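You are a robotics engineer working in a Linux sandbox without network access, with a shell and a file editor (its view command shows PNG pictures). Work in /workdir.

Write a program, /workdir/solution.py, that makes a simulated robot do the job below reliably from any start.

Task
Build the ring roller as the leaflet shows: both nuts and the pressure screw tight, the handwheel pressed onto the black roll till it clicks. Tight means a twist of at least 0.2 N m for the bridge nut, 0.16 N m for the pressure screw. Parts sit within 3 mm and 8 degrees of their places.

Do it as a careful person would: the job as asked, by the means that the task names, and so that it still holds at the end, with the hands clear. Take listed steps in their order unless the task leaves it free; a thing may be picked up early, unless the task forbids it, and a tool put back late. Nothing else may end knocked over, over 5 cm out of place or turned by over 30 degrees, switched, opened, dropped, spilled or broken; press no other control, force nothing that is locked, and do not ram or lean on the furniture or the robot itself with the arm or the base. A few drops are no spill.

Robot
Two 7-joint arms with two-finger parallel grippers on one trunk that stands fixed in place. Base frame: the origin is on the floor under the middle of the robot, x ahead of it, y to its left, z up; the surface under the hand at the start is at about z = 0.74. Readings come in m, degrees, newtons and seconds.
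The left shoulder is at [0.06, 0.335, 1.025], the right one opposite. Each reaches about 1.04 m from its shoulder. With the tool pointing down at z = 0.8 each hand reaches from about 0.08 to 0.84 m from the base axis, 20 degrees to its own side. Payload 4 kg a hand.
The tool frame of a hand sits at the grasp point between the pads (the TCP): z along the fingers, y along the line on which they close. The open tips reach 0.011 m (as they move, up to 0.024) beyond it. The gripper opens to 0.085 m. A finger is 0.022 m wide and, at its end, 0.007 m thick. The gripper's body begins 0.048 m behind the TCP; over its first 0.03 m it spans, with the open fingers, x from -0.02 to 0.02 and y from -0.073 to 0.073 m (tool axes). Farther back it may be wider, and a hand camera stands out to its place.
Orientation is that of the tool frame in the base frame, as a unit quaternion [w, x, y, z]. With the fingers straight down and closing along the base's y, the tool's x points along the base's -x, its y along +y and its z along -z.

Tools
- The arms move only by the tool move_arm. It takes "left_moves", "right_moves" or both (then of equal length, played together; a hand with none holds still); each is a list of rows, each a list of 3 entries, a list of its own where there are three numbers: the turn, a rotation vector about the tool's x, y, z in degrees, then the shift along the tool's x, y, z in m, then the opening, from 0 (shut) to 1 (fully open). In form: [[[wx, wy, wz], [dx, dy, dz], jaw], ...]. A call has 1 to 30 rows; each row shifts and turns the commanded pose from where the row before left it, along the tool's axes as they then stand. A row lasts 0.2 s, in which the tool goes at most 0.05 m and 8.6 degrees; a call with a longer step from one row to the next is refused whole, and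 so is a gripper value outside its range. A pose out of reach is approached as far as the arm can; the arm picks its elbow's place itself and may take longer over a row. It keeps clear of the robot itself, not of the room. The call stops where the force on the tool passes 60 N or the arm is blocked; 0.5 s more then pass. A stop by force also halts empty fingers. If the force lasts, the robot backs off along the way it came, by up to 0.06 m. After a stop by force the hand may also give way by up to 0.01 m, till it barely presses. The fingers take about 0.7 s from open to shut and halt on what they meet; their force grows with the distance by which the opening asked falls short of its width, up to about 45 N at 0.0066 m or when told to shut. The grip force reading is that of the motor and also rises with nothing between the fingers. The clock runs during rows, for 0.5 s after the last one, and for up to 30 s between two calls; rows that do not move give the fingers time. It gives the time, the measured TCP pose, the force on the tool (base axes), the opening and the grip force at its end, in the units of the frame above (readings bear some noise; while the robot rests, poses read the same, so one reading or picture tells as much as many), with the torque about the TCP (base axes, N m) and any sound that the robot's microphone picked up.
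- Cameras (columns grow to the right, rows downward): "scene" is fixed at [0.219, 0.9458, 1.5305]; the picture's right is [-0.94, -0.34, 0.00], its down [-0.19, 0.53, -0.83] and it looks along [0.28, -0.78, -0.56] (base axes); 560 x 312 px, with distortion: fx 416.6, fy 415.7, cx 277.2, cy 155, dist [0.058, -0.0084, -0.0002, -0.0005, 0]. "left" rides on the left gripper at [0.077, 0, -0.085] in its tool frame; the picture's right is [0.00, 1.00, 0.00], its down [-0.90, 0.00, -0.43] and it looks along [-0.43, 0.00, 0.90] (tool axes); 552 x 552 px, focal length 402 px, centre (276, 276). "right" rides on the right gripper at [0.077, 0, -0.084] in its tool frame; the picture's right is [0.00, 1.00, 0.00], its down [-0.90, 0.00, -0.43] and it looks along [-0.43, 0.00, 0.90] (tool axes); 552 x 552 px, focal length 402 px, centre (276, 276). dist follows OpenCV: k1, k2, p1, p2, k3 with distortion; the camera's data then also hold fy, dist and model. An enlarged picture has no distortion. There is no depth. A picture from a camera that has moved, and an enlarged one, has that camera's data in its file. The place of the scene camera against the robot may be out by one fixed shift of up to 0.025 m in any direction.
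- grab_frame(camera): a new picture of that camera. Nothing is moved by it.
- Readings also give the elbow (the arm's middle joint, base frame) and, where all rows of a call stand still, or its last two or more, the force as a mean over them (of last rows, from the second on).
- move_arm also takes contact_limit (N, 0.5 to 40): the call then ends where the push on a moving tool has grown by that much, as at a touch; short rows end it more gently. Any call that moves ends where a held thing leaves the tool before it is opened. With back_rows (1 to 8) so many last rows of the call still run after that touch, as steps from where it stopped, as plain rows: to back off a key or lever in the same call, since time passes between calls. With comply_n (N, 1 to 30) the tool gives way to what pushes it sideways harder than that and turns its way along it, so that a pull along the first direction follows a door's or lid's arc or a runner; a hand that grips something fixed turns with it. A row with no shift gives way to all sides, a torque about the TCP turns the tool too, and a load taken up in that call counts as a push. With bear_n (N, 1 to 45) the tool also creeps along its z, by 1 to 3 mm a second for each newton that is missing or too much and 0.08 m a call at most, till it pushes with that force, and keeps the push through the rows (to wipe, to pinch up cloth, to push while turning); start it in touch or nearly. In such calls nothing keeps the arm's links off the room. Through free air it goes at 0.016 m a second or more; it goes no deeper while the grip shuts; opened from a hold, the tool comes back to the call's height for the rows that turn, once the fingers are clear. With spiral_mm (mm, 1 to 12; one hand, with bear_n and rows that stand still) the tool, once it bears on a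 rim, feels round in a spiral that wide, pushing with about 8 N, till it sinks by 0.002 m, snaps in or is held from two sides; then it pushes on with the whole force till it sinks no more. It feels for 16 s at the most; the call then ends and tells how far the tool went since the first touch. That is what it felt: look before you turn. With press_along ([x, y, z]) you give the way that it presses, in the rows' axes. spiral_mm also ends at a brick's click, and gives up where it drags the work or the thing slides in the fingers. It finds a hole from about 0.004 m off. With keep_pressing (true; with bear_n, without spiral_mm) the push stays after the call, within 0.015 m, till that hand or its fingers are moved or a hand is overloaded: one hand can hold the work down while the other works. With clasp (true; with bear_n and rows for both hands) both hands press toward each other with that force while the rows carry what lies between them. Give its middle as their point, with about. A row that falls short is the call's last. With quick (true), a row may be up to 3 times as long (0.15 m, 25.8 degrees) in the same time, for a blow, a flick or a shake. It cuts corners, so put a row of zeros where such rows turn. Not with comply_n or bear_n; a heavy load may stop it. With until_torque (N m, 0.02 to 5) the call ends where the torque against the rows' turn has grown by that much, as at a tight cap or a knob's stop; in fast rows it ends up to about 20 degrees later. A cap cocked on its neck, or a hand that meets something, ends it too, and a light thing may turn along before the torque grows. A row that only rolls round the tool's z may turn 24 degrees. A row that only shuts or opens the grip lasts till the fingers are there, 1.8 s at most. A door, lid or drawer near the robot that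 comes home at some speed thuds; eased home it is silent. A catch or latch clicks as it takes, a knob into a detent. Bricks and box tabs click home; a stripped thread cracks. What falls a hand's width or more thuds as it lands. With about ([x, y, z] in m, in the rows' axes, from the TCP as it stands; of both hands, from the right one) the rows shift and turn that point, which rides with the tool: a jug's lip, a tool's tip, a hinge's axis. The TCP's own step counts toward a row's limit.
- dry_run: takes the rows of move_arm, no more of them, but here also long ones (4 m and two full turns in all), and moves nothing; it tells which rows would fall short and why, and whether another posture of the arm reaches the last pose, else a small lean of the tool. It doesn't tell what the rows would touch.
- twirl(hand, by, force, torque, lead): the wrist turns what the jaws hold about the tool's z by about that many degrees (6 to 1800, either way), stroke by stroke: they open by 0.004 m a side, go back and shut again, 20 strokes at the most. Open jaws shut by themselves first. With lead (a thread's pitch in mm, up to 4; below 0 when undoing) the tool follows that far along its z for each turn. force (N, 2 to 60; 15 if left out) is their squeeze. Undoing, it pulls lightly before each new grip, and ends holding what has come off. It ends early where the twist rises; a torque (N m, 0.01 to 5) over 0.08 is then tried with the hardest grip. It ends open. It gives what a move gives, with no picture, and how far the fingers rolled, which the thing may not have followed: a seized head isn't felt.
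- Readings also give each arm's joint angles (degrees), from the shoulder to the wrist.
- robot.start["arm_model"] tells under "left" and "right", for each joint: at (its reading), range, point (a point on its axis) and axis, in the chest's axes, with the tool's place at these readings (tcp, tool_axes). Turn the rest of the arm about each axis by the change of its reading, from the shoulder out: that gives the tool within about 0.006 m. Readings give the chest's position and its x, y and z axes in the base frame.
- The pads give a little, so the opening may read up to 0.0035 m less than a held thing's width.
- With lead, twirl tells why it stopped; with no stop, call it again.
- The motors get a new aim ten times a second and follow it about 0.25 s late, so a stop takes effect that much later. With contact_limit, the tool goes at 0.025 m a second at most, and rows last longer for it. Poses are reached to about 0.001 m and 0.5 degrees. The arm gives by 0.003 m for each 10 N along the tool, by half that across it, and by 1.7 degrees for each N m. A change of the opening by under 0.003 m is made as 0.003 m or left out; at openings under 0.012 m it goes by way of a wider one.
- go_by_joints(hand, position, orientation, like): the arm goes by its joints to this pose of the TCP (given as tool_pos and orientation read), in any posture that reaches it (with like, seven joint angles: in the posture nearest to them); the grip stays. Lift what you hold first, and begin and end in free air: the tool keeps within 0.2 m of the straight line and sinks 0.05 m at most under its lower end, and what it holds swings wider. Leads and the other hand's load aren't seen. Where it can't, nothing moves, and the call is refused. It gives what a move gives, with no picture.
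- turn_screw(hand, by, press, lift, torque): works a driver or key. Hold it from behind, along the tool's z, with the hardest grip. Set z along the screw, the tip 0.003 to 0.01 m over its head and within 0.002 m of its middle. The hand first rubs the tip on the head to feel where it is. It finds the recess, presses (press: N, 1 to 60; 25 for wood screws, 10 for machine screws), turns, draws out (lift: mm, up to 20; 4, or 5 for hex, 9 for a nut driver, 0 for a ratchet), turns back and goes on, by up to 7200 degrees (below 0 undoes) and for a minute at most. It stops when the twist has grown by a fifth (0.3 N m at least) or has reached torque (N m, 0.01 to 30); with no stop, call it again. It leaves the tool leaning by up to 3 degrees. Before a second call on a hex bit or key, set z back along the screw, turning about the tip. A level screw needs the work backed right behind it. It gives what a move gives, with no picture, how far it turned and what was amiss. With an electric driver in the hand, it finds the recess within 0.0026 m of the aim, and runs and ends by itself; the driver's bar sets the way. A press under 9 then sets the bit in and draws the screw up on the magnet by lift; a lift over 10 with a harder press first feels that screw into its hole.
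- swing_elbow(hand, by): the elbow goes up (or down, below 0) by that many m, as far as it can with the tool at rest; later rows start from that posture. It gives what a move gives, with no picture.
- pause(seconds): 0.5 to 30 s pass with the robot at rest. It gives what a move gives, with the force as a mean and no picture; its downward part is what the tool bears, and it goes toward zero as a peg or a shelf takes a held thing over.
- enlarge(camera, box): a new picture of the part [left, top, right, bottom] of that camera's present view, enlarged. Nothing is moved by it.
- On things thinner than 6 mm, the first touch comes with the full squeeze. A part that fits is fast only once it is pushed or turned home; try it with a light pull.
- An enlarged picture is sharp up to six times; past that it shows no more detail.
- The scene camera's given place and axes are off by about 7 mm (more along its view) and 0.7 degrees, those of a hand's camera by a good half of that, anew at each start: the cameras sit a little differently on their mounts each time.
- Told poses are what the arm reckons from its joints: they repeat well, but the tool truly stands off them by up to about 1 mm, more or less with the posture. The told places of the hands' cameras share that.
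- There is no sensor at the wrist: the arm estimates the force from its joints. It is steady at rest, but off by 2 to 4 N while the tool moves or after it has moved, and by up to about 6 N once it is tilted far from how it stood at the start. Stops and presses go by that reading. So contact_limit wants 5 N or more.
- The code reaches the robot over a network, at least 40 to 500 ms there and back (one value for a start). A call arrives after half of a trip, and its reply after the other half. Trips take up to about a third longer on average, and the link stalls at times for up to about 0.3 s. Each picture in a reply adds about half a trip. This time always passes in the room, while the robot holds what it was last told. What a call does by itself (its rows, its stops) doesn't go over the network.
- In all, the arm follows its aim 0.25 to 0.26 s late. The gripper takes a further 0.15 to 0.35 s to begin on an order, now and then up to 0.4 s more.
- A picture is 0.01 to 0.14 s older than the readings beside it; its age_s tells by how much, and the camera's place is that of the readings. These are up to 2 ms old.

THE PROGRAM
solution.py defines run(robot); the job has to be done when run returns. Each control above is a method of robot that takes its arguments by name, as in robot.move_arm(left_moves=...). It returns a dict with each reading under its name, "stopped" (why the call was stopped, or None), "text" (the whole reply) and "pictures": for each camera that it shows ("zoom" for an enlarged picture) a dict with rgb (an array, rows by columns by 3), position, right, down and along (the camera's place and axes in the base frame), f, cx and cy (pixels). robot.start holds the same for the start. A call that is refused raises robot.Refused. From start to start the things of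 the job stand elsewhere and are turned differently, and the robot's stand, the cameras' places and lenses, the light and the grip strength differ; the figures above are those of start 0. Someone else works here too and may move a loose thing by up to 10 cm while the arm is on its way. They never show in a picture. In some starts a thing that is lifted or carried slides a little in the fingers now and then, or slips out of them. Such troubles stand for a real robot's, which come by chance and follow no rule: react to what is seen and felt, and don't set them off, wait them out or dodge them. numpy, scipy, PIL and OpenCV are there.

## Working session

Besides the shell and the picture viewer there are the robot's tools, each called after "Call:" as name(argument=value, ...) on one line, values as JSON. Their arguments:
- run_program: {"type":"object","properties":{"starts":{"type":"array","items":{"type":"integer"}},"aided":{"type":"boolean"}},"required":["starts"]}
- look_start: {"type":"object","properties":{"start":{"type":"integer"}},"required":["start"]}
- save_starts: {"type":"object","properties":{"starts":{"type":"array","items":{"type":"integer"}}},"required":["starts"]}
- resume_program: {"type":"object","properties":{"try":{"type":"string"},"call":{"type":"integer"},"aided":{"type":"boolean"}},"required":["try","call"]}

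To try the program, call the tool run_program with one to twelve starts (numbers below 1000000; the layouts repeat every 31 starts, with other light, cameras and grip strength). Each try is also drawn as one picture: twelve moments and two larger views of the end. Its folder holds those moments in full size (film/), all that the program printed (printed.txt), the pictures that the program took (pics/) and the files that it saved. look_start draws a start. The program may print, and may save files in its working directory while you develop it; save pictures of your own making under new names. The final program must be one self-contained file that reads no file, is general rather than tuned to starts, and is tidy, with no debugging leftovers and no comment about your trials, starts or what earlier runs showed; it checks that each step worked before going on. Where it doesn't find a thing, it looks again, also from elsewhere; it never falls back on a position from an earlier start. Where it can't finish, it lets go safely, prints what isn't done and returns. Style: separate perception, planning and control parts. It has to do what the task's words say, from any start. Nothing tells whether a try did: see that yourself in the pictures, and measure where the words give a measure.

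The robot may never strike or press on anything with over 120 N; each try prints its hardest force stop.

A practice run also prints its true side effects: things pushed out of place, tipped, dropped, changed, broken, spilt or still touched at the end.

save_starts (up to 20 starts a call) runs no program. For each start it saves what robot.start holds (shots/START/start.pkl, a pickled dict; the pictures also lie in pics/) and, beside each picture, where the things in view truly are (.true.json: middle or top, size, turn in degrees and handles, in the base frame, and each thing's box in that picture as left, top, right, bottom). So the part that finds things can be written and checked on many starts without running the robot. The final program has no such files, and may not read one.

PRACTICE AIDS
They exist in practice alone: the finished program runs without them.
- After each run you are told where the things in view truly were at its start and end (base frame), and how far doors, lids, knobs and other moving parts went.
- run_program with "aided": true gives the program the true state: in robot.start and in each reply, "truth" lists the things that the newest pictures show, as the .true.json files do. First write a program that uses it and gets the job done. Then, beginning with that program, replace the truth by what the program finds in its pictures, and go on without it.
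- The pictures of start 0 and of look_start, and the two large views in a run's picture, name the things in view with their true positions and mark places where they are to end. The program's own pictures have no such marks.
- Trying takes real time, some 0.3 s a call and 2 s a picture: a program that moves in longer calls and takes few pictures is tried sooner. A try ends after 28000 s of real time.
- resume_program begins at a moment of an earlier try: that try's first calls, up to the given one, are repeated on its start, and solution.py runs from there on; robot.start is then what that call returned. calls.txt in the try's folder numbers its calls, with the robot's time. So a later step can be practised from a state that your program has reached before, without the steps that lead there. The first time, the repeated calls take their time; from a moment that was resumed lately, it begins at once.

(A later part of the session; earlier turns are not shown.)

```bash
cd /workdir && sed -n 128,180p dev/src/10_models.py; sed -n 1,330p dev/src/30_plan.py
```

```text
LOOSE_KINDS = (BLOCK, NUT, YOKE, PLATE, WHEEL, IDLER, DRIVE, SCREW)


@dataclasses.dataclass(eq=False)
class Seat:
    """A place that takes a part, in the axes of the part that it belongs to.

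    The part goes in along the way, and first meets the seat when it is still depth short.
    A part with a twist is screwed home, at least that tight (N m); a pressed one clicks home.
    """
    name: str
    kind: Kind
    place: np.ndarray
    depth: float
    host: Kind = FRAME
    way: tuple = (0, 0, -1)
    twist: float = 0.0
    pressed: bool = False

    @property
    def fastens(self):
        """Whether the part has to be screwed or pressed home."""
        return bool(self.twist) or self.pressed


TO_FRONT, TO_BACK = turn(Z, -90) @ ON_END, turn(Z, 90) @ ON_END
ROWS, SIDES = (("back", 30), ("front", -30)), (("left", -44.15), ("right", 44.15))
LEAFLET_STEPS = (
    [Seat(f"{row} {side} block", BLOCK, at(x, y, 26), 27 * MM)
     for row, y in ROWS for side, x in SIDES]
    + [Seat(f"{side} idler", IDLER, at(x, 0, 41.65) @ TO_FRONT, 23 * MM) for side, x in SIDES]
    + [Seat(f"{row} middle block", BLOCK, at(0, y, 52), 52 * MM) for row, y in ROWS]
    + [Seat("drive roll", DRIVE, at(0, 0, 67.65) @ TO_FRONT, 42 * MM),
       Seat("yoke", YOKE, at(0, 0, 72), 32 * MM),
       Seat("bridge plate", PLATE, at(0, 0, 104), 22 * MM)]
    + [Seat(f"{row} nut", NUT, at(-y / 1.5, y, 112), 14 * MM, twist=0.2) for row, y in ROWS]
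    + [Seat("pressure screw", SCREW, at(0, 0, -2.5), 18.5 * MM, host=PLATE, twist=0.16),
       Seat("handwheel", WHEEL, at(0, -73.6, 67.65) @ TO_BACK, 16.4 * MM, way=(0, 1, 0),
            pressed=True)])
THREAD_PITCH = 1.25 * MM

TABLE_HEIGHT, TABLE_LEVEL, BASE_LEVEL = 0.74, -10 * MM, 10 * MM
BASE_SPAN = np.array([(-95, -58), (95, 58)]) * MM
BOARD_SPAN = np.array([(-430, -186), (430, 131)]) * MM
WORK_SPAN = np.array([(-560, -243), (560, 330)]) * MM
WALLS = np.array([620, 580]) * MM
CRADLES = (195, 275, 355)
BOARD = Solid([box(*BOARD_SPAN.T, (TABLE_LEVEL, -MM))])
FITTINGS = Solid([piece * MM for piece in
                  mirrored([box((75, 103), (40, 64), (0, 6))], 0, 1)
                  + [prism([(x, 0), (x + 16 * side, 0), (x + 16 * side, 26), (x + 10 * side, 26),
                            (x, 15)], (y - 5, y + 5))
                     for x in CRADLES for y in (26, 90) for side in (-1, 1)]


# ======================================================================================
# Planning
# ======================================================================================

UPPER_ARM, FOREARM, HAND_LENGTH = 0.4208, 0.3143, 0.3095
LONGEST_SPAN, GAIN_BY_LEANING = 0.729, 0.024
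JOINT_LIMITS = np.radians([(-160, 160), (-120, 120), (-155, 155), (10, 141), (-155, 155),
                           (-114, 114), (-152, 152)])
TIGHT, ROOMY, WIDE = 1.5 * MM, 4.5 * MM, 12 * MM
FINGER_GAPS = np.array([8, 5.5, 3.5]) * MM
LOOK_BACK, CRUISE = 70 * MM, 45 * MM
REGRIP_COST = 12.0
HARDEST_PRESS, WRIST_TORQUE, HAND_MOMENT = 45, 9.0, 2.2
DOWN = turn(X, 180)


def wrists(tools):
    return tools[..., :3, 3] - HAND_LENGTH * tools[..., :3, 2]


class Arm:
    """An arm's kinematics. dislikes are tool poses that have gone badly, and cost more."""

    def __init__(self, model, chest):
        self.at = np.radians(model["at"])
        self.points = apply(chest, model["point"])
        self.axes = unit(model["axis"]) @ chest[:3, :3].T
        self.tool = chest @ pose_of(np.transpose(model["tool_axes"]), model["tcp"])
        self.shoulder = np.r_[self.points[0, :2], self.points[1, 2]]
        self.senses = np.round(self.chain(np.zeros(7))[2].sum(1))
        self.dislikes = []

    def chain(self, joints):
        """The tool's pose, and a point on each joint and its axis."""
        link, points, axes = np.eye(4), [], []
        for point, axis, angle in zip(self.points, self.axes, joints - self.at):
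            points.append(link[:3, :3] @ point + link[:3, 3])
            axes.append(link[:3, :3] @ axis)
            rotation = cv2.Rodrigues(axis * angle)[0]
            link = link @ pose_of(rotation, point - rotation @ point)
        return link @ self.tool, np.array(points), np.array(axes)

    def skeleton(self, joints):
        """Points along the upper arm, the forearm and the hand."""
        tool, points, _ = self.chain(joints)
        bends = [points[1], points[3], points[5], tool[:3, 3]]
        return np.vstack([np.linspace(a, b, 6)[1:] for a, b in zip(bends, bends[1:])])

    def track(self, joints, tools):
        """The joint angles along a path of the tool, as far as the arm can follow it."""
        low, high = np.minimum(JOINT_LIMITS[:, 0], joints), np.maximum(JOINT_LIMITS[:, 1], joints)
        track = []
        for goal in tools:
            for _ in range(3):
                tool, points, axes = self.chain(joints)
                miss = np.r_[vector_of(goal @ inverse(tool)), goal[:3, 3] - tool[:3, 3]]
                rates = np.r_[axes.T, np.cross(axes, tool[:3, 3] - points).T]
                joints = joints + rates.T @ np.linalg.solve(rates @ rates.T + 1e-5 * np.eye(6), miss)
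            if np.abs(miss).max() > 0.004 or (joints < low - 0.03).any() or (joints > high + 0.03).any():
                break
            track.append(joints)
        return track

    def posture(self, tools):
        """The joint angles for each tool pose, with the elbow straight up."""
        out = wrists(tools) - self.shoulder
        span = np.linalg.norm(out, axis=-1)
        heading = np.arctan2(out[..., 1], out[..., 0])
        elbow = np.arccos(np.clip((span ** 2 - UPPER_ARM ** 2 - FOREARM ** 2)
                                  / (2 * UPPER_ARM * FOREARM), -1, 1))
        pitch = np.arccos(out[..., 2] / span) - np.arctan2(FOREARM * np.sin(elbow),
                                                           UPPER_ARM + FOREARM * np.cos(elbow))
        side = np.stack([-np.sin(heading), np.cos(heading), 0 * heading], -1)
        forearm = np.cross(side, Z) * np.sin(pitch + elbow)[..., None] + np.multiply.outer(
            np.cos(pitch + elbow), Z)
        wrist = np.stack([np.cross(side, forearm), side, forearm], -2) @ tools[..., :3, :3]
        return self.senses * np.stack([
            heading, pitch, 0 * pitch, elbow, np.arctan2(wrist[..., 1, 2], wrist[..., 0, 2]),
            np.arccos(np.clip(wrist[..., 2, 2], -1, 1)),
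            np.arctan2(-wrist[..., 2, 1], wrist[..., 2, 0])], -1)

    def strain(self, tools):
        """A cost for each tool pose: infinite where the arm can't take it."""
        _, _, _, elbow, roll, bend, twist = np.moveaxis(np.abs(np.degrees(self.posture(tools))), -1, 0)
        out = wrists(tools) - self.shoulder
        lack = np.linalg.norm(out, axis=-1) - LONGEST_SPAN
        cost = np.maximum([lack / (1.5 * MM), (41 - elbow) / 7, (elbow - 122) / 5, (roll - 60) / 20,
                           (bend - 95) / 5, (40 - bend) / 5, (twist - 90) / 15], 0).sum(0)
        cost += np.maximum(-np.sign(self.shoulder[1]) * tools[..., 1, 3] - 0.12, 0) / 0.08
        to_other = np.linalg.norm(tools[..., :2, 3] - self.shoulder[:2] * (1, -1), axis=-1)
        cost += np.maximum(0.42 - to_other, 0) / 0.01
        for other in self.dislikes:
            near = np.linalg.norm(tools[..., :3, 3] - other[:3, 3], axis=-1) < 0.05
            cost += near * (1.5 + 4 * (np.sum(tools[..., :3, :3] * other[:3, :3], (-1, -2)) > 2.75))
        fine = ((lack < GAIN_BY_LEANING) & (elbow < 137) & (roll < 105) & (bend > 18) & (bend < 108)
                & (twist < 140) & (np.linalg.norm(out[..., :2], axis=-1) > 0.26))
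        return np.where(fine, cost, np.inf)

    def wrist_load(self, tools, push):
        """For each tool pose, the largest torque on a joint of the wrist while the tool pushes,
        with the elbow up or drifted to either side."""
        heading, pitch, _, elbow = (self.posture(tools) * self.senses).T[:4]
        out = np.c_[np.cos(heading), np.sin(heading), 0 * heading]
        forearm = out * np.sin(pitch + elbow)[:, None] + np.outer(np.cos(pitch + elbow), Z)
        forearms = unit([forearm + drift * np.cross(Z, out) for drift in (-0.25, 0, 0.25)])
        axes = np.vstack([forearms, unit(np.cross(forearms, tools[:, :3, 2]))])
        moment = np.cross(tools[:, :3, 2], HAND_LENGTH * push + HAND_MOMENT * Z)
        return np.abs(np.sum(axes * moment, -1)).max(0)

    def within_reach(self, tool, pivot=(0, 0, 0)):
        """The tool pose, leaned about a point in its axes if the arm is too short for it."""
        point = apply(tool, pivot)
        back, up = self.shoulder - point, wrists(tool) - point
        lengths = np.linalg.norm([back, up], axis=1)
        cosine = (np.sum(lengths ** 2) - LONGEST_SPAN ** 2) / (2 * lengths.prod())
        excess = angle_between(up, back) - np.degrees(np.arccos(np.clip(cosine, -1, 1)))
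        return shift(*point) @ turn(np.cross(up, back), max(excess, 0)) @ shift(*-point) @ tool


@functools.cache
def skin(solid, spacing):
    """Points all over a solid's surface, its corners among them."""
    points = []
    for piece in solid.pieces:
        for triangle in piece[ConvexHull(piece).simplices]:
            count = int(4 * np.linalg.norm(triangle - np.roll(triangle, 1, 0), axis=1).max() / spacing) + 1
            shares = np.argwhere(np.add.outer(np.arange(count + 1), np.arange(count + 1)) <= count)
            points.append(triangle[0] + shares / count @ (triangle[1:] - triangle[0]))
    cells = np.vstack(points) / spacing
    cells = cells[np.argsort(np.linalg.norm(cells - np.round(cells), axis=1))]
    points = spacing * cells[np.unique(np.round(cells) + 0.0, axis=0, return_index=True)[1]]
    points = np.vstack(solid.pieces + [points])
    return points[solid.gap(points) > -MM].astype(np.float32)


def finger_skin(opening):
    millimetres = int(round(min(opening, FULL_OPENING) / MM))
    return np.vstack([skin(fingers(millimetres), 7 * MM), skin(PALM, 7 * MM)])


@functools.lru_cache(maxsize=400)
def relief(solid, pose_bytes, margin):
    """The heights of a solid's top, grown by a margin, as (window of the map, heights)."""
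    pose, patches = np.frombuffer(pose_bytes).reshape(4, 4), []
    for piece, faces in zip(solid.pieces, solid.faces):
        corners = apply(pose, piece)
        low, high = (np.clip(np.round((end - Terrain.CORNER) / MM), 0, Terrain.CELLS - 1).astype(int)
                     for end in (corners.min(0)[:2] - margin, corners.max(0)[:2] + margin))
        x, y = (Terrain.CORNER[k] + MM * np.arange(low[k], high[k] + 1) for k in (0, 1))
        top = np.full((len(x), len(y)), corners[:, 2].max() + margin)
        bottom = np.full_like(top, -1)
        for normal, offset in zip(faces[:, :3] @ pose[:3, :3].T, faces[:, 3]):
            room = np.subtract.outer(margin - offset + normal @ pose[:3, 3] - normal[0] * x, normal[1] * y)
            if normal[2] >= 0:
                top = np.minimum(top, room / max(normal[2], 1e-6))
            else:
                bottom = np.maximum(bottom, room / min(normal[2], -1e-6))
        patches.append((np.s_[low[0]:high[0] + 1, low[1]:high[1] + 1],
                        np.where(top >= bottom, top, -1).astype(np.float32)))
    return patches


class Terrain:
    """The heights of all that is on the bench, to the millimetre, for keeping clear of it."""
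    CORNER, CELLS = np.array([-0.85, -0.4]), np.array([1500, 1000])

    def __init__(self, bench, without=()):
        self.origin, self.back = bench.origin, inverse(bench.origin)
        self.bodies = [(BOARD, bench.origin)] + bench.bodies(without)
        self._maps = {}

    def heights(self, margin):
        if margin not in self._maps:
            heights = np.full(self.CELLS, CRUISE if margin == WIDE else TABLE_LEVEL - MM + margin,
                              np.float32)
            for solid, pose in self.bodies:
                for window, top in relief(solid, (self.back @ pose).tobytes(), margin):
                    np.maximum(heights[window], top, out=heights[window])
            right, behind = ((WALLS - 0.03 - self.CORNER) / MM).astype(int)
            heights[right:], heights[:, behind:] = 9, 9
            self._maps[margin] = heights
        return self._maps[margin]

    def shortfall(self, poses, points, margin):
        """For each pose, how far it has to rise for the points that ride with it to keep the
        margin; below zero if they keep it already."""
        poses = (self.back @ np.reshape(poses, (-1, 4, 4))).astype(np.float32)
        heights, rises = self.heights(margin), [np.zeros(0)]
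        for start in range(0, len(poses), 500):
            batch = poses[start:start + 500]
            spots = batch[:, :3, :3] @ np.asarray(points, np.float32).T + batch[:, :3, 3:]
            i, j = (np.clip(((spots[:, k] - float(self.CORNER[k])) * 1000 + 0.5).astype(np.int32),
                            0, self.CELLS[k] - 1) for k in (0, 1))
            rises.append((heights[i, j] - spots[:, 2]).max(1))
        return np.concatenate(rises)

    def clear(self, poses, points, margin):
        return self.shortfall(poses, points, margin) < 0

    def openness(self, points):
        """The share of the points over which there is nothing."""
        return self.clear([shift(*point) for point in points], [0 * Z], TIGHT).mean()

    def fits_hand(self, tools, width, gap=FINGER_GAPS[-1], margin=TIGHT):
        """For each tool pose, whether the hand has room to shut on and let go of that width."""
        tools = np.reshape(tools, (-1, 4, 4))
        fits = np.ones(len(tools), bool)
        for points, room in ((finger_skin(width), margin), (skin(HAND_BODY, 14 * MM), 8 * MM),
                             (finger_skin(width + 2 * gap), margin)):
            fits[fits] = self.clear(tools[fits], points, room)
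        return fits

    def in_sight(self, tools, targets):
        """For each tool pose, whether nothing stands between its camera and its target."""
        eyes = (np.reshape(tools, (-1, 4, 4)) @ CAMERA_IN_TOOL)[:, :3, 3]
        spots = np.tile(np.eye(4), (12, len(eyes), 1, 1))
        spots[..., :3, 3] = targets + (np.linspace(0.015, 0.125, 12)[:, None, None]
                                       * unit(eyes - targets))
        return self.clear(spots, [0 * Z], TIGHT).reshape(12, -1).all(0)

    def opening_for(self, tool, width):
        """The widest of the usual openings round a part that the hand has room for."""
        gap = next((gap for gap in FINGER_GAPS if self.fits_hand(tool, width, gap, ROOMY / 2)[0]),
                   FINGER_GAPS[-1])
        return min(width + 2 * gap, FULL_OPENING)

    def off_walls(self, points, room):
        return (apply(self.back, points)[:, :2] < WALLS - room).all(1)

    def fits_arm(self, skeleton):
        return bool(self.off_walls(skeleton[:-4], 0.09).all()
                    and self.clear(np.eye(4), skeleton[:-4] - 0.09 * Z, WIDE)[0])


@dataclasses.dataclass
class Grasps:
    """Ways to hold a part: the tool's poses in its axes, the widths, and how poor each is."""
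    poses: np.ndarray
    widths: np.ndarray
    costs: np.ndarray


@functools.cache
def grasps_of(kind):
    """All grasps in which the pads cover enough of the part's gripping faces."""
    found = []
    for place, width, patches in kind.grips:
        spots = apply(place, MM * np.vstack([box(np.arange(x0, x1 + 0.1), [0], np.arange(z0, z1 + 0.1))
                                             for (x0, x1), (z0, z1) in patches]))
        closing, middle, inset = place[:3, 1], spots.mean(0), (2.5 if kind.turned else 1.0) * MM
        angles = [0] if kind.turned and closing[2] > 0.5 else range(0, 360, 10)
        for angle, sign in itertools.product(angles, (1, -1)):
            ahead = apply(turn(closing, angle), -place[:3, 2])
            axes = np.array([np.cross(sign * closing, ahead), sign * closing, ahead])
            local = (spots - middle) @ axes.T
            for aside, past in MM * np.array(list(itertools.product((0, -6, 6), (0, 1.5, 3, 4.5, 6.5, 9)))):
                inward = np.minimum(past - local[:, 2], PAD_HALF_WIDTH - np.abs(local[:, 0] - aside))
                held = inward >= inset
                spread = np.sqrt(local[held].var(0).sum()) if held.any() else 0
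                if spread > MM:
                    position = middle + aside * axes[0] + (past - tip_reach(width * MM)) * ahead
                    cost = (8 * MM / spread + 8 * MM / inward[held].mean() + abs(aside) / (8 * MM)
                            + np.linalg.norm(local[held].mean(0)) / (6 * MM))
                    found.append((pose_of(axes.T, position), width * MM, cost))
    poses, widths, costs = (np.array(column) for column in zip(*found))
    return Grasps(poses, widths, costs - costs.min())


def alike(kind, pose, step=10):
    """The poses in which a part looks and fits just as in this one."""
    if kind.turned:
        up = pose[2, :3]
        pose = pose @ turn(Z, np.degrees(np.arctan2(up[1], up[0])) * (np.hypot(*up[:2]) > 0.01))
    poses = [pose @ turn(Z, spin) for spin in range(0, 360, step if kind.turned else 180)]
    return np.array(poses + [other @ turn(Y, 180) for other in poses if kind is IDLER])


@dataclasses.dataclass
class Goal:
    """A pose to take a part to: a seat, or a place to put it down and take a new grip."""
    pose: np.ndarray
    seat: Seat = None
    costs: np.ndarray = None
    tools: np.ndarray = None


def blindness(tools, pose, seat, terrain):
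    """For each tool pose at a seat, a cost for what its camera can't see: the seat's mouth,
    or how a part leans that shows it only its head."""
    shape, way = seat.kind.shape, terrain.origin[:3, :3] @ seat.way
    middle = apply(pose, shape.middle)
    hidden = ~terrain.in_sight(shift(*-seat.depth * way) @ tools, middle + 0.012 * way * (1, 1, -1))
    aslant = np.degrees(np.arccos(unit((tools @ CAMERA_IN_TOOL)[:, :3, 3] - middle)[:, 2]))
    head_on = np.clip((24 - aslant) / 6, 0, 1) * bool(seat.twist)
    return 4 * hidden + head_on * (shape.middle[2] / (6 * MM)) ** 2


def holds(kind, grasps, pose, arms, terrain=None, seat=None):
    """For each arm and grasp, the cost and the tool pose of holding a part in that pose.

    Without a terrain, the part is taken to lie on open, level ground.
    """
    tools = alike(kind, pose, 10 if terrain else 30)[:, None] @ grasps.poses
    tilts = np.degrees(np.arccos(np.clip(-tools[..., 2, 2], -1, 1)))
    variant, grasp = np.nonzero(tilts < 63)
    tried, tilts = tools[variant, grasp], tilts[variant, grasp]
    shifts = [np.eye(4), shift(z=seat.depth + 0.03 if seat else 0.03)]
    strains = np.array([np.max([arm.strain(by @ tried) for by in shifts]
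                               + [arm.strain(tried @ shift(z=-LOOK_BACK * (not seat)))], 0)
                        for arm in arms])
    strains += (tilts / 22) ** 2
    if seat and seat.pressed:
        push = HARDEST_PRESS * terrain.origin[:3, :3] @ seat.way
        strains += [2.5 * np.maximum(arm.wrist_load(tried, push) - WRIST_TORQUE, 0) for arm in arms]
    for width in np.unique(grasps.widths):
        rows = np.flatnonzero((grasps.widths[grasp] == width) & np.isfinite(strains).any(0))
        if terrain:
            fits = terrain.fits_hand(tried[rows], width)
            fits &= terrain.off_walls(wrists(tried[rows] @ shift(z=-LOOK_BACK)), 0.1)
            cramped = ~terrain.fits_hand(shift(z=ROOMY - TIGHT) @ tried[rows[fits]], width,
                                         FINGER_GAPS[1], ROOMY)
            strains[:, rows[fits][cramped]] += 1.5
            if seat:
                strains[:, rows] += blindness(tried[rows], pose, seat, terrain)
        else:
            corners = np.vstack([fingers(int(width / MM)).corners, HAND_BODY.corners + 6 * MM * Z])
            depth = (tried[rows, 2, :3] @ corners.T).min(1) + tried[rows, 2, 3]
            fits = depth > lowest(kind.shape, pose) + TIGHT - MM
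```

```bash
cd /workdir && sed -n 331,600p dev/src/30_plan.py
```

```text
        strains[:, rows[~fits]] = np.inf
    costs = np.full((len(arms),) + tools.shape[:2], np.inf)
    costs[:, variant, grasp] = strains
    return costs.min(1), tools[costs.argmin(1), np.arange(len(grasps.poses))]


def free_spots(kind, bench, terrain):
    """Some spots of the board, near the frame's front, with room for a part and the fingers."""
    room = kind.shape.radius + 0.025
    pad = np.vstack([circle(radius, 3 * MM, 40) for radius in np.arange(0, room, 0.008)])
    spots = np.array([bench.origin @ shift(x, y) for x in np.arange(-0.36, 0.37, 0.03)
                      for y in np.arange(BOARD_SPAN[0, 1] + room - 0.01, BOARD_SPAN[1, 1] - room, 0.02)])
    before_frame, chosen = apply(bench.origin, (0, -0.13, 0)), []
    for spot in sorted(spots[terrain.clear(spots, pad, TIGHT)][:, :3, 3],
                       key=lambda spot: np.linalg.norm(spot - before_frame)):
        if len(chosen) < 5 and all(np.linalg.norm(spot - other) > 0.11 for other in chosen):
            chosen.append(spot)
    return chosen


def berths(part, bench, terrain):
    """The free places where a part can be put down for a new grip."""
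    kind, cradles = part.kind, []
    if kind is WHEEL:
        cradles = [at(370, -105, 29) @ TO_BACK]
    elif kind in (IDLER, DRIVE):
        cradles = [at(x, 58, 24) @ way for x in CRADLES for way in (TO_FRONT, TO_BACK)]
    poses = [bench.origin @ place for place in cradles
             if terrain.clear(bench.origin @ place, [(0, 0, 0.005)], TIGHT)[0]]
    rests = kind.berths + (UPSIDE_DOWN,) * bool(part.pose[2, 2] < -0.7)
    poses += [rested(kind.shape, pose_of(bench.origin[:3, :3]) @ rotation, spot)
              for spot in free_spots(kind, bench, terrain) for rotation in headings(kind, rests, 45)]
    return [Goal(pose) for pose in poses]


@dataclasses.dataclass
class Leg:
    """One carry of a part: which arm, where it grips and how wide, and where the part goes."""
    cost: float
    arm: int
    tool: np.ndarray
    width: float
    goal: Goal
    end: np.ndarray


def first_leg(part, seat, bench, arms):
    """The first carry on the cheapest way of a part into a seat; None if there is no way."""
    kind, grasps, terrain = part.kind, grasps_of(part.kind), Terrain(bench, [part])
    goals = [Goal(bench.host(seat) @ seat.place, seat)]
    goals[0].costs, goals[0].tools = holds(kind, grasps, goals[0].pose, arms, terrain, seat)
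    if part.caught:
        pick_costs, picks = 0, shift(*(part.pose - goals[0].pose)[:3, 3]) @ goals[0].tools
    else:
        pick_costs, picks = holds(kind, grasps, part.pose, arms, terrain)
    if (pick_costs + grasps.costs + goals[0].costs).min() > REGRIP_COST + 2 and not part.caught:
        for goal in berths(part, bench, terrain):
            goal.costs = holds(kind, grasps, goal.pose, arms)[0]
            goals.append(goal)
    while True:
        costs = np.array([goal.costs for goal in goals])
        to_go = np.r_[0, np.full(len(goals) - 1, np.inf)]
        for _ in range(3):
            onward = (costs + to_go[:, None, None]).min(0) + grasps.costs
            to_go[1:] = (costs[1:] + onward).min((1, 2), initial=np.inf) + REGRIP_COST
        totals = pick_costs + grasps.costs + costs + to_go[:, None, None]
        index, arm, grasp = np.unravel_index(totals.argmin(), totals.shape)
        goal = goals[index]
        if np.isinf(totals.min()):
            return None
        if goal.tools is not None:
            return Leg(totals.min(), arm, picks[arm, grasp], grasps.widths[grasp], goal,
                       goal.tools[arm, grasp])
        goal.costs, goal.tools = holds(kind, grasps, goal.pose, arms, terrain, goal.seat)


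def pushes(part, foot, bench):
    """The ways in which shut fingers can push a part over the board, level with its foot:
    (how far off its middle they push, their first poses, the part's shift)."""
    shape, terrain, crowded = part.kind.shape, Terrain(bench, [part]), Terrain(bench)
    core = part.middle + 3 * MM * Z + 0.75 * (apply(part.pose, skin(shape, 7 * MM)) - part.middle)
    fist = np.vstack([finger_skin(0), skin(HAND_BODY, 8 * MM)])
    hands = np.array([turn(Y, ahead) @ turn(X, sideways) @ turn(Z, roll) @ DOWN @ shift(z=-tip_reach(0))
                      for ahead, sideways, roll in box(range(-36, 37, 12), (-18, 0, 18), range(0, 360, 90))])
    for heading, aside in itertools.product(range(0, 360, 45), np.arange(-10, 11, 5) * MM):
        axes = pose_of(bench.origin[:3, :3], foot) @ turn(Z, heading)
        tools = np.array([axes @ shift(-shape.radius - gap, aside) @ hands
                          for gap in np.arange(0, 0.045, 0.006)])
        fits = crowded.clear(tools, fist, TIGHT).reshape(tools.shape[:2])
        tools = tools[fits & (fits.cumsum(0) == 1)]
        for stroke in np.outer(np.arange(0.008, 0.18, 0.008), axes[:3, 0]):
            tools = tools[terrain.clear(shift(*stroke) @ tools, fist, TIGHT)]
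            on_board = bench.floor(foot + stroke, 0.03)[2] > bench.origin[2, 3] - 5 * MM
            if not (len(tools) and on_board and terrain.clear(shift(*stroke), core, TIGHT)[0]):
                break
            yield abs(aside), tools, stroke


def best_push(part, bench, arms):
    """The push that gains a hemmed-in part the most room: (arm, first tool pose, stroke).
    None if no push is of use."""
    shape, terrain = part.kind.shape, Terrain(bench, [part])
    foot = np.r_[part.middle[:2], min(lowest(shape, part.pose) + 8 * MM, part.middle[2] - 2 * MM)]
    halo = foot + np.vstack([circle(shape.radius + room, 0, 24) for room in (0, 0.012, 0.024)])
    least, best = -1.0, None
    for aside, tools, stroke in pushes(part, foot, bench):
        gain = terrain.openness(halo + stroke) - terrain.openness(halo)
        effort = 5 * (1 + tools[:, 2, 2]) + 50 * np.linalg.norm(stroke) + 400 * aside
        for index, arm in enumerate(arms):
            strains = np.max([arm.strain(shift(*by) @ tools) for by in (0 * Z, 0.1 * Z, stroke)], 0)
            costs = strains + effort - 60 * gain
            if costs.min() < least:
                least, best = costs.min(), (index, tools[costs.argmin()], stroke)
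    return best


def place_to_let_go(part, tool, width, bench, arm):
    """A pose in which a part can be put down as the tool holds it: in a berth if it can be,
    else with the tool much as it is."""
    kind, terrain, grip = part.kind, Terrain(bench, [part]), inverse(tool) @ part.pose
    grasp, options = Grasps(inverse(grip)[None], np.array([width]), np.zeros(1)), []
    for goal in berths(part, bench, terrain):
        costs, tools = holds(kind, grasp, goal.pose, [arm], terrain)
        options.append((costs.item() + 3 * (goal.pose[2, 2] < 0.9), tools[0, 0] @ grip))
    for spot, yaw in itertools.product(free_spots(kind, bench, terrain), range(0, 360, 45)):
        there = rested(kind.shape, turn(Z, yaw) @ pose_of(part.pose[:3, :3]), spot) @ inverse(grip)
        rise = max(terrain.shortfall(there, whole_hand(width + 0.016), TIGHT)[0], 0)
        options.append((arm.strain(there) + 12 + rise / MM, moved(there, rise * Z) @ grip))
    return min(options, key=lambda option: option[0])[1]


def suits(part, grip, width, target, bench, arm, seat):
    """Whether a part can be brought to the target in its seat with the grip that it has."""
    tool = target @ inverse(grip)
    return bool(np.isfinite(arm.strain(np.array([tool, moved(tool, seat.depth * Z)]))).all()
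                and Terrain(bench, [part]).fits_hand(tool, width, margin=0.5 * MM)[0])


def twirling_pose(part, arm, rise=0.0):
    """The tool pose with the head of a part on its thread between the pads, or so much over
    it: wound back for the first stroke, and leaned no more than the arm's length asks for."""
    _, width, [(_, (low, high))] = part.kind.grips[0]
    head = apply(part.pose, (0, 0, (low + high) / 2 * MM)) + rise * Z
    back = shift(z=((high - low) / 2 + 1) * MM - tip_reach(width * MM))
    heading = np.degrees(np.arctan2(*(head - arm.shoulder)[1::-1]))
    return arm.within_reach(shift(*head) @ turn(Z, heading + 60) @ DOWN @ back, -back[:3, 3])


def twirling_cost(part, arm):
    tool = twirling_pose(part, arm)
    return min(arm.strain(tool), 10) + 2 * angle_between(tool[:3, 2], -Z)


def rows_between(start, end, step=0.04):
    """How many rows of a move it takes from one pose to another."""
    return max(distance(start, end) / step, angle_apart(start, end) / 8)


def straight(start, end, step=0.04):
    """The poses, a row apart, along the straight way from start to end."""
    count = int(rows_between(start, end, step)) + 1
    return [blend(start, end, (k + 1) / count) for k in range(count)]


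def respaced(poses, rows):
    """The same way, from its first pose to its last, in even steps of at most so many rows."""
    marks = np.cumsum([0] + [rows_between(a, b) + 1e-9 for a, b in zip(poses, poses[1:])])
    places = np.interp(np.linspace(0, marks[-1], int(marks[-1] / rows) + 2), marks, range(len(poses)))
    firsts = np.minimum(places.astype(int), len(poses) - 2)
    return [blend(poses[k], poses[k + 1], place - k) for k, place in zip(firsts, places)]


def roof(heights):
    """The lowest line without a dip that lies on or over the heights and their neighbours."""
    heights = maximum_filter1d(heights, 3)
    spots = np.r_[np.c_[np.arange(len(heights)), heights], [(0, -1), (len(heights) - 1, -1)]]
    ridge = np.sort(ConvexHull(spots).vertices)[:-2]
    return np.interp(np.arange(len(heights)), ridge, heights[ridge])


def arch(arm, poses, points, terrain):
    """The way raised till the points that ride with the tool keep clear; None if it can't be."""
    for _ in range(4):
        rises = terrain.shortfall(poses, points, WIDE)
        if rises.max() <= 0:
            return poses
        if rises.max() > 0.35:
            break
        lifts = roof(np.maximum(rises + 2 * MM, 0))
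        poses = [arm.within_reach(moved(pose, lift * Z)) for pose, lift in zip(poses, lifts)]
    return None


def plan_path(arm, joints, start, end, points, terrain, other_arm):
    """A way for the tool, up, over and down, on which the points that ride with it and the
    arm keep clear of the bench and of the other arm's skeleton; None if there is none."""
    goal = arm.posture(end)
    swept = [arm.chain(joints + share * (goal - joints))[0] for share in np.linspace(0, 1, 13)]
    swept = respaced([start] + swept[1:-1] + [end], 0.4)
    bows = np.sin(np.linspace(0, np.pi, len(swept)))
    outward = unit((start[:3, 3] + end[:3, 3] - 2 * arm.shoulder) * (1, 1, 0))
    for bulge in (0, -0.06, 0.06, -0.13, 0.13, -0.2):
        over = arch(arm, [arm.within_reach(moved(pose, bow * bulge * outward))
                          for pose, bow in zip(swept, bows)], points, terrain)
        if over is None:
            continue
        up, down = ([arm.within_reach(step) for step in
                     respaced([pose, pose_of(pose[:3, :3], top[:3, 3])], 0.9)[:-1]] + [top]
                    for pose, top in ((start, over[0]), (end, over[-1])))
        path = (up[1:] * (distance(start, over[0]) > MM) + respaced(over, 0.98)
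                + down[::-1] * (distance(end, over[-1]) > MM))
        path = [step for a, b in zip([start] + path, path) for step in straight(a, b, 0.045)]
        track = arm.track(joints, path)
        if len(track) == len(path) and all(
                terrain.fits_arm(skeleton) and cdist(skeleton, other_arm).min() > 0.17
                for skeleton in map(arm.skeleton, track[2:])):
            return path
    return None


@functools.cache
def hand_attitudes():
    return np.array([turn(Z, heading) @ turn(Y, lean) @ turn(Z, roll - heading) @ DOWN
                     for lean in (0, 18, 36, 52) for heading in range(0, 360 if lean else 1, 30)
                     for roll in range(0, 360, 30)])


def viewpoints(arm, tool, target, ranges, towards, terrain):
    """Tool poses from which the camera has a target in free view, and their costs.

    The camera is to look about in the direction towards, from the first of the ranges.
    """
    cameras = hand_attitudes() @ CAMERA_IN_TOOL
    sights = cameras[:, :3, :3] @ unit((0, -0.25, 1))
    askew = np.degrees(np.arccos(np.clip(sights @ unit(towards), -1, 1)))
    tools, costs = np.tile(hand_attitudes(), (len(ranges), 1, 1, 1)), []
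    for k, reach in enumerate(ranges):
        tools[k, :, :3, 3] = target - reach * sights - cameras[:, :3, 3]
        costs.append(arm.strain(tools[k]) + (askew / 18) ** 2 + 1.5 * k)
    tools, costs = tools.reshape(-1, 4, 4), np.concatenate(costs)
    costs += np.arccos(np.clip((np.sum(tools[:, :3, :3] * tool[:3, :3], (1, 2)) - 1) / 2, -1, 1))
    costs += 3 * np.linalg.norm(tools[:, :3, 3] - tool[:3, 3], axis=1)
    usable = np.isfinite(costs)
    usable[usable] = terrain.clear(tools[usable] @ shift(z=0.02), whole_hand(FULL_OPENING), WIDE)
    tools, costs = tools[usable], costs[usable]
    for spot in target + circle(0.015, 0, 6):
        costs += 0.6 * ~terrain.in_sight(tools, spot)
    return tools, costs


def whole_hand(opening):
    return np.vstack([finger_skin(opening), skin(HAND_BODY, 14 * MM)])


def lane_of(arm, joints, goal):
    """Points in the room that an arm sweeps on its way to a tool pose."""
    return np.vstack([arm.skeleton(step) for step in np.linspace(joints, arm.posture(goal), 6)])


def resting_places(arm, lane, bench):
    """Tool poses in which an arm is out of the other's lane and off the walls, best first."""
    places = []
    for heading in np.sign(arm.shoulder[1]) * np.arange(-30, 111, 10):
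        pose = shift(*arm.shoulder[:2], bench.origin[2, 3] + 0.3) @ turn(Z, heading) @ shift(0.36) @ DOWN
        if (apply(inverse(bench.origin), pose[:3, 3])[:2] < WALLS - 0.19).all():
            skeleton = arm.skeleton(arm.posture(pose))
            room = min(cdist(skeleton, lane).min(), 0.4) + min(distance(pose, bench.origin), 0.7) / 4
            places.append((abs(heading) / 2000 - room, len(places), pose))
    return [pose for _, _, pose in sorted(places)]
```

```bash
cd /workdir && cat dev/src/40_hand.py
```

```text
# ======================================================================================
# Control
# ======================================================================================


class Setback(Exception):
    """A move did not go as planned; the job looks again and tries anew."""


class DeadEnd(Setback):
    """There is no part that could be taken."""


class Slip(Setback):
    """A part has fallen out of the fingers."""

    def __init__(self, part, point):
        super().__init__(f"the {part.kind.name} slipped out of the fingers")
        self.part, self.point = part, point


class Hand:
    """One arm with its gripper and camera. readings is shared with the other hand."""

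    def __init__(self, robot, side, readings):
        self.robot, self.side, self.readings = robot, side, readings
        chest = pose_of(np.transpose(readings["chest axes"]), readings["chest position"])
        self.arm = Arm(readings["arm_model"][side], chest)
        self.lens = View(readings["pictures"][side])
        self.camera = inverse(self.pose) @ self.lens.told
        self.mount, self.tint, self.calibrated = np.eye(4), np.zeros(2), False
        self.aim, self.samples = self.pose, 1
        self.opening = FULL_OPENING
        self.load, self.grip, self.grip_width = None, None, 0.0
        self.clicked = False

    def reading(self, name):
        return np.array(self.readings[f"{self.side}_{name}"], float)

    @property
    def pose(self):
        rotation = Rotation.from_quat(np.roll(self.reading("orientation"), -1)).as_matrix()
        return pose_of(rotation, self.reading("tool_pos"))

    @property
    def width(self):
        return float(self.reading("width"))

    @property
    def joints(self):
        return np.radians(self.reading("joint angles"))

    def call(self, control, **arguments):
        try:
            reply = getattr(self.robot, control)(**arguments)
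        except self.robot.Refused as refusal:
            raise Setback(f"{control} was refused: {refusal}") from refusal
        self.readings.update(reply)
        self.clicked |= any(sound in str(reply.get("heard")) for sound in ("snap", "click"))
        return reply

    def reckon(self, as_told=False):
        """Updates the pose at which the motors aim. The arm settles a little off it each time,
        so the readings are averaged for as long as the arm does as it is told."""
        near = distance(self.aim, self.pose) < 2.5 * MM and angle_apart(self.aim, self.pose) < 1.5
        self.samples = min(self.samples + 1, 6) if as_told and near else 1
        self.aim = blend(self.aim, self.pose, 1 / self.samples)

    def follow(self, poses, openings=None, **options):
        """Moves through the poses, one a row. Gives the last reply."""
        openings = openings or [self.opening] * len(poses)
        for first in range(0, len(poses), 30):
            rows, way = [], [self.aim] + list(poses[first:first + 30])
            for last, pose, self.opening in zip(way, way[1:], openings[first:]):
                step = inverse(last) @ pose
                rows.append([np.round(np.degrees(vector_of(step)), 4).tolist(),
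                             np.round(step[:3, 3], 6).tolist(),
                             float(np.clip(self.opening / FULL_OPENING, 0, 1))])
            reply = self.call("move_arm", **{f"{self.side}_moves": rows}, **options)
            self.aim = way[-1]
            if reply["stopped"]:
                near = int(np.argmin([rows_between(pose, self.pose) for pose in way]))
                self.aim = min(respaced(way[max(near - 1, 0):near + 2], 0.005),
                               key=lambda pose: rows_between(pose, self.pose))
            self.reckon("bear_n" not in options and "measured" not in str(reply["stopped"]))
            if self.load and self.width < 4 * MM:
                part, self.load = self.load, None
                raise Slip(part, self.pose[:3, 3])
            if reply["stopped"]:
                break
        return reply

    def go(self, *goals, step=0.04, **options):
        """Moves straight from goal to goal."""
        way = [self.aim] + [self.within_reach(goal) for goal in goals]
        return self.follow([pose for ends in zip(way, way[1:]) for pose in straight(*ends, step)], **options)

    def within_reach(self, tool):
        return self.arm.within_reach(tool, self.grip[:3, 3] if self.load else 0.02 * Z)

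    def raise_elbow(self, always):
        """Swings the elbow back up if it has drifted to one side."""
        upright = self.arm.skeleton(self.arm.posture(self.pose))
        drift = np.linalg.norm(upright - self.arm.skeleton(self.joints), axis=1).max()
        if drift > (0.02 if always else 0.09) and (always or np.isfinite(self.arm.strain(self.pose))):
            self.call("swing_elbow", hand=self.side, by=0.25)
            self.reckon()

    def set_opening(self, opening):
        self.follow([self.aim], [opening])
        self.reckon()

    def twirl(self, degrees, torque):
        """Turns what is between the fingers down its thread. Gives whether it came tight."""
        reply = self.call("twirl", hand=self.side, by=degrees, force=20, torque=torque,
                          lead=THREAD_PITCH / MM)
        self.reckon()
        self.opening = self.width
        return "rose to the torque" in str(reply["stopped"])

    def view(self, around=None):
        """A picture; enlarged to show the points around, if there are any."""
        if around is None:
            view = View(self.call("grab_frame", camera=self.side)["pictures"][self.side])
        else:
            self.lens.camera = self.pose @ self.camera @ self.mount
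            pixels, size = self.lens.project(around), int(self.lens.size.min())
            side = int(np.clip(np.ptp(pixels, axis=0).max(), size / 6, size))
            corner = np.clip((pixels.min(0) + pixels.max(0) - side) / 2, 0, size - side).astype(int)
            view = View(self.call("enlarge", camera=self.side,
                                  box=[*corner.tolist(), *(corner + side).tolist()])["pictures"]["zoom"])
        return self.prepare(view)

    def prepare(self, view):
        """Tells a view of this camera how the camera sits, and that the hand is in its way."""
        view.camera, view.tint = view.told @ self.mount, self.tint
        view.blockers = [(fingers(int(round(min(self.width, FULL_OPENING) / MM))), self.pose),
                         (PALM, self.pose)]
        return view


class Mover:
    """Moves the hands over the bench, one at a time, clear of everything on it."""

    def __init__(self, hands, bench):
        self.hands, self.bench, self.active = hands, bench, None

    def other(self, hand):
        return self.hands[hand is self.hands[0]]

    def travel(self, hand, goal, opening=None):
        other, lane = self.other(hand), lane_of(hand.arm, hand.joints, goal)
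        if cdist(other.arm.skeleton(other.joints), lane).min() < 0.25:
            self._reach(other, resting_places(other.arm, lane, self.bench))
        if not self._reach(hand, [goal], opening):
            hand.arm.dislikes.append(goal)
            raise Setback(f"the {hand.side} arm has no clear way")
        self.active = hand

    def park(self, hand):
        """Takes a hand well away from the frame."""
        self._reach(hand, resting_places(hand.arm, self.bench.origin[None, :3, 3], self.bench))

    def _reach(self, hand, goals, opening=None):
        """Goes to the first of the goals to which there is a way."""
        opening = hand.opening if opening is None else opening
        terrain, other = Terrain(self.bench, [hand.load]), self.other(hand)
        points = [whole_hand(max(opening, hand.width))]
        if hand.load:
            points.append(apply(hand.grip, skin(hand.load.kind.shape, 7 * MM)))
        for attempt in range(2):
            hand.raise_elbow(always=attempt > 0)
            for goal in map(hand.within_reach, goals):
                path = plan_path(hand.arm, hand.joints, hand.aim, goal, np.vstack(points), terrain,
                                 other.arm.skeleton(other.joints))
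                if path:
                    wait = len(path) // 3
                    reply = hand.follow(path, [hand.opening] * wait + [opening] * (len(path) - wait))
                    if reply["stopped"] or distance(hand.pose, goal) > 0.02:
                        raise Setback(f"the {hand.side} arm fell short: {reply['stopped']}")
                    hand.raise_elbow(always=False)
                    return True
        return False


class Scout:
    """Looks for things with the hands' cameras, and keeps the bench up to date."""

    def __init__(self, mover):
        self.mover, self.hands, self.bench = mover, mover.hands, mover.bench
        self.lead = self.bench.origin[:3, 3]

    def aim(self, target, ranges, towards=-Z, hands=None, unlike=()):
        """Brings a camera to bear on a target, with the hand turned unlike the given poses.
        Gives the hand, or None if none gets there."""
        for _ in range(8):
            terrain, options = Terrain(self.bench), []
            for hand in hands or [hand for hand in self.hands if hand.calibrated]:
                tools, costs = viewpoints(hand.arm, hand.pose, target, ranges,
                                          self.bench.origin[:3, :3] @ towards, terrain)
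                for pose in unlike:
                    costs += 12 * np.exp(np.sum(tools[:, :3, :3] * pose[:3, :3], (1, 2)) - 3)
                    costs += 3 * np.exp(8 * (tools[:, :3, 2] @ pose[:3, 2] - 1))
                if len(costs):
                    options.append((costs.min() + 2 * (hand is not self.mover.active), hand,
                                    tools[costs.argmin()]))
            if not options:
                break
            _, hand, tool = min(options, key=lambda option: option[0])
            try:
                self.mover.travel(hand, tool, FULL_OPENING)
                return hand
            except Setback:
                hand.arm.dislikes.append(tool)
        return None

    def get_ready(self):
        """Calibrates the cameras and finds the leaflet. Gives the hands that can be used."""
        nearest_first = sorted(self.hands, key=lambda hand: np.linalg.norm(hand.arm.shoulder - self.lead))
        for hand in nearest_first * 2:
            self.calibrate(hand)
        self.find_leaflet()
        return [hand for hand in self.hands if hand.calibrated]

    def calibrate(self, hand):
        """Finds how a hand's camera sits, from views of the frame. The first hand to do so
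        also fixes the frame's place."""
        bench, sightings, poses = self.bench, [], []
        first, level = not self.mover.other(hand).calibrated, TABLE_HEIGHT - TABLE_LEVEL
        while not hand.calibrated and len(sightings) < 4 and len(poses) < 8:
            if not self.aim(apply(bench.origin, (0, 0, 0.04)), (0.3, 0.37, 0.45), (0, 0.4, -1), [hand], poses):
                break
            poses.append(hand.pose)
            view = hand.view(apply(bench.origin, FRAME.shape.corners * 1.3) if sightings else None)
            if not sightings:
                hand.tint = view.tint = board_tint(view, bench.origin)
            seen, score = sight_frame(view, bench)
            if score > FAIR:
                sightings.append((view, seen))
                if first:
                    guess = pose_of(righted(seen, seen[:3, 2], 0 * Z)[:3, :3], (*seen[:2, 3], level))
                    hand.mount, bench.origin = calibrate(sightings, guess, 0.02)
                else:
                    hand.mount, _ = calibrate(sightings, bench.origin, MM)
        hand.calibrated |= len(sightings) >= 2 + first

    def find_leaflet(self):
        for aside in (0, 0.5, -0.5):
            hand = self.aim(apply(self.bench.origin, (0, 0.17, 0.02)), (0.45, 0.55), (aside, 1, -1.2))
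            if hand:
                pose, score = find_leaflet(hand.view(), self.bench)
                if score > LIKELY:
                    self.bench.leaflet = pose
                    return

    def lose(self, part, point):
        """Forgets a part; the search for it is to begin at the point."""
        self.bench.parts.remove(part)
        self.lead = self.bench.floor(point)

    def search(self):
        """Looks over the bench, outward from the lead, till every part is accounted for."""
        bench = self.bench
        grid = itertools.product(*(np.arange(low + 0.015, high, 0.03) for low, high in WORK_SPAN.T))
        cells = np.array([bench.floor(apply(bench.origin, (x, y, 0))) + 0.012 * Z for x, y in grid])
        cells = cells[LEAFLET.gap(apply(inverse(bench.leaflet), cells)) > 0.005]
        for towards in ((0, 0.1, -1), (0.6, 0.5, -1), (-0.6, 0.3, -1), (0, -0.5, -1)):
            unseen, last, riddles = cells, self.lead, []
            while bench.missing() and len(unseen):
                crowd = (cdist(unseen, unseen) < 0.14).sum(1) / 60 * (len(unseen) < len(cells))
                last = unseen[np.argmax(crowd - np.linalg.norm(unseen - last, axis=1)
                                        - np.linalg.norm(unseen - self.lead, axis=1))]
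                unseen = unseen[np.linalg.norm(unseen - last, axis=1) > 0.07]
                hand = self.aim(last, (0.36, 0.3, 0.45), towards)
                if hand:
                    view = hand.view()
                    riddles += self.take_stock(hand, view)
                    unseen = unseen[~in_free_view(view, unseen)]
            for colour, point in sorted(riddles, key=lambda riddle: np.linalg.norm(riddle[1] - self.lead))[:6]:
                if any(kind.colour == colour for kind in bench.missing()):
                    self.look_at(point, np.array(towards) * (-1, 1, 1) + (0.4, 0.2, 0))

    def look_at(self, point, towards=(0, 0.1, -1)):
        """Takes stock of what lies round a point."""
        hand = self.aim(point, (0.25, 0.32), towards)
        if hand:
            self.take_stock(hand, hand.view())

    def take_stock(self, hand, view):
        """Forgets the loose parts that are gone from a view, and notes those new in it.
        Gives the patches that remain unexplained, as (colour, point)."""
        bench, riddles = self.bench, []
        bench.parts = [part for part in bench.parts
                       if part.seat or part.caught or not is_gone(view, bench, part)]
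        for colour, point, radius in strange_patches(view, bench):
            wanted = colour != "grey" or any(kind.colour == colour for kind in bench.missing())
            if wanted and in_free_view(view, point[None])[0]:
                close = hand.view(point + (radius + 0.014) * np.vstack([np.eye(3), -np.eye(3)]))
                if not self.identify(close, colour, point, radius):
                    riddles.append((colour, point))
        return riddles

    def identify(self, view, colour, point, radius):
        """Notes the parts that make up a patch of colour. Gives whether they explain it."""
        bench = self.bench
        kinds = [kind for kind in LOOSE_KINDS
                 if kind.colour == colour and (kind in bench.missing() or bench.loose(kind))]
        for _ in range(3 * bool(kinds)):
            merit, kind, pose = recognise(view, bench, kinds, footings(view, bench, point), radius)
            if merit < (LIKELY if kind in bench.missing() else SURE):
                break
            if kind not in bench.missing():
                bench.parts.remove(min(bench.loose(kind), key=lambda part: distance(part.pose, pose)))
            bench.parts.append(Part(kind, pose))
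            rest = [patch for patch in strange_patches(view, bench, [colour])
                    if np.linalg.norm(patch[1] - point) < radius]
            if not rest:
                return True
            _, point, radius = rest[0]
        return False


def find_bench(robot, hands):
    """Finds the frame roughly, bringing the hands closer together if no camera shows it."""
    level = TABLE_HEIGHT - TABLE_LEVEL
    views = [View(robot.start["pictures"]["scene"])]
    views += [hand.prepare(View(robot.start["pictures"][hand.side])) for hand in hands]
    for attempt in range(6):
        found = [find_frame(view, level) for view in views]
        contrast, pose = max(found[1:] if max(found[1][0], found[2][0]) > SURE else found,
                             key=lambda result: result[0])
        if contrast > SURE:
            return Bench(pose)
        hand, other = hands[attempt % 2], hands[1 - attempt % 2]
        towards = (other.pose[:3, 3] - hand.pose[:3, 3]) * (1, 1, 0)
        step = unit(towards) * np.clip(np.linalg.norm(towards) - 0.35, 0, 0.16)
        hand.go(moved(hand.aim, step + 0.04 * Z))
        views = [View(hand.call("grab_frame", camera="scene")["pictures"]["scene"])]
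        views += [each.view() for each in hands]
    raise Setback("the frame is nowhere to be seen")
```

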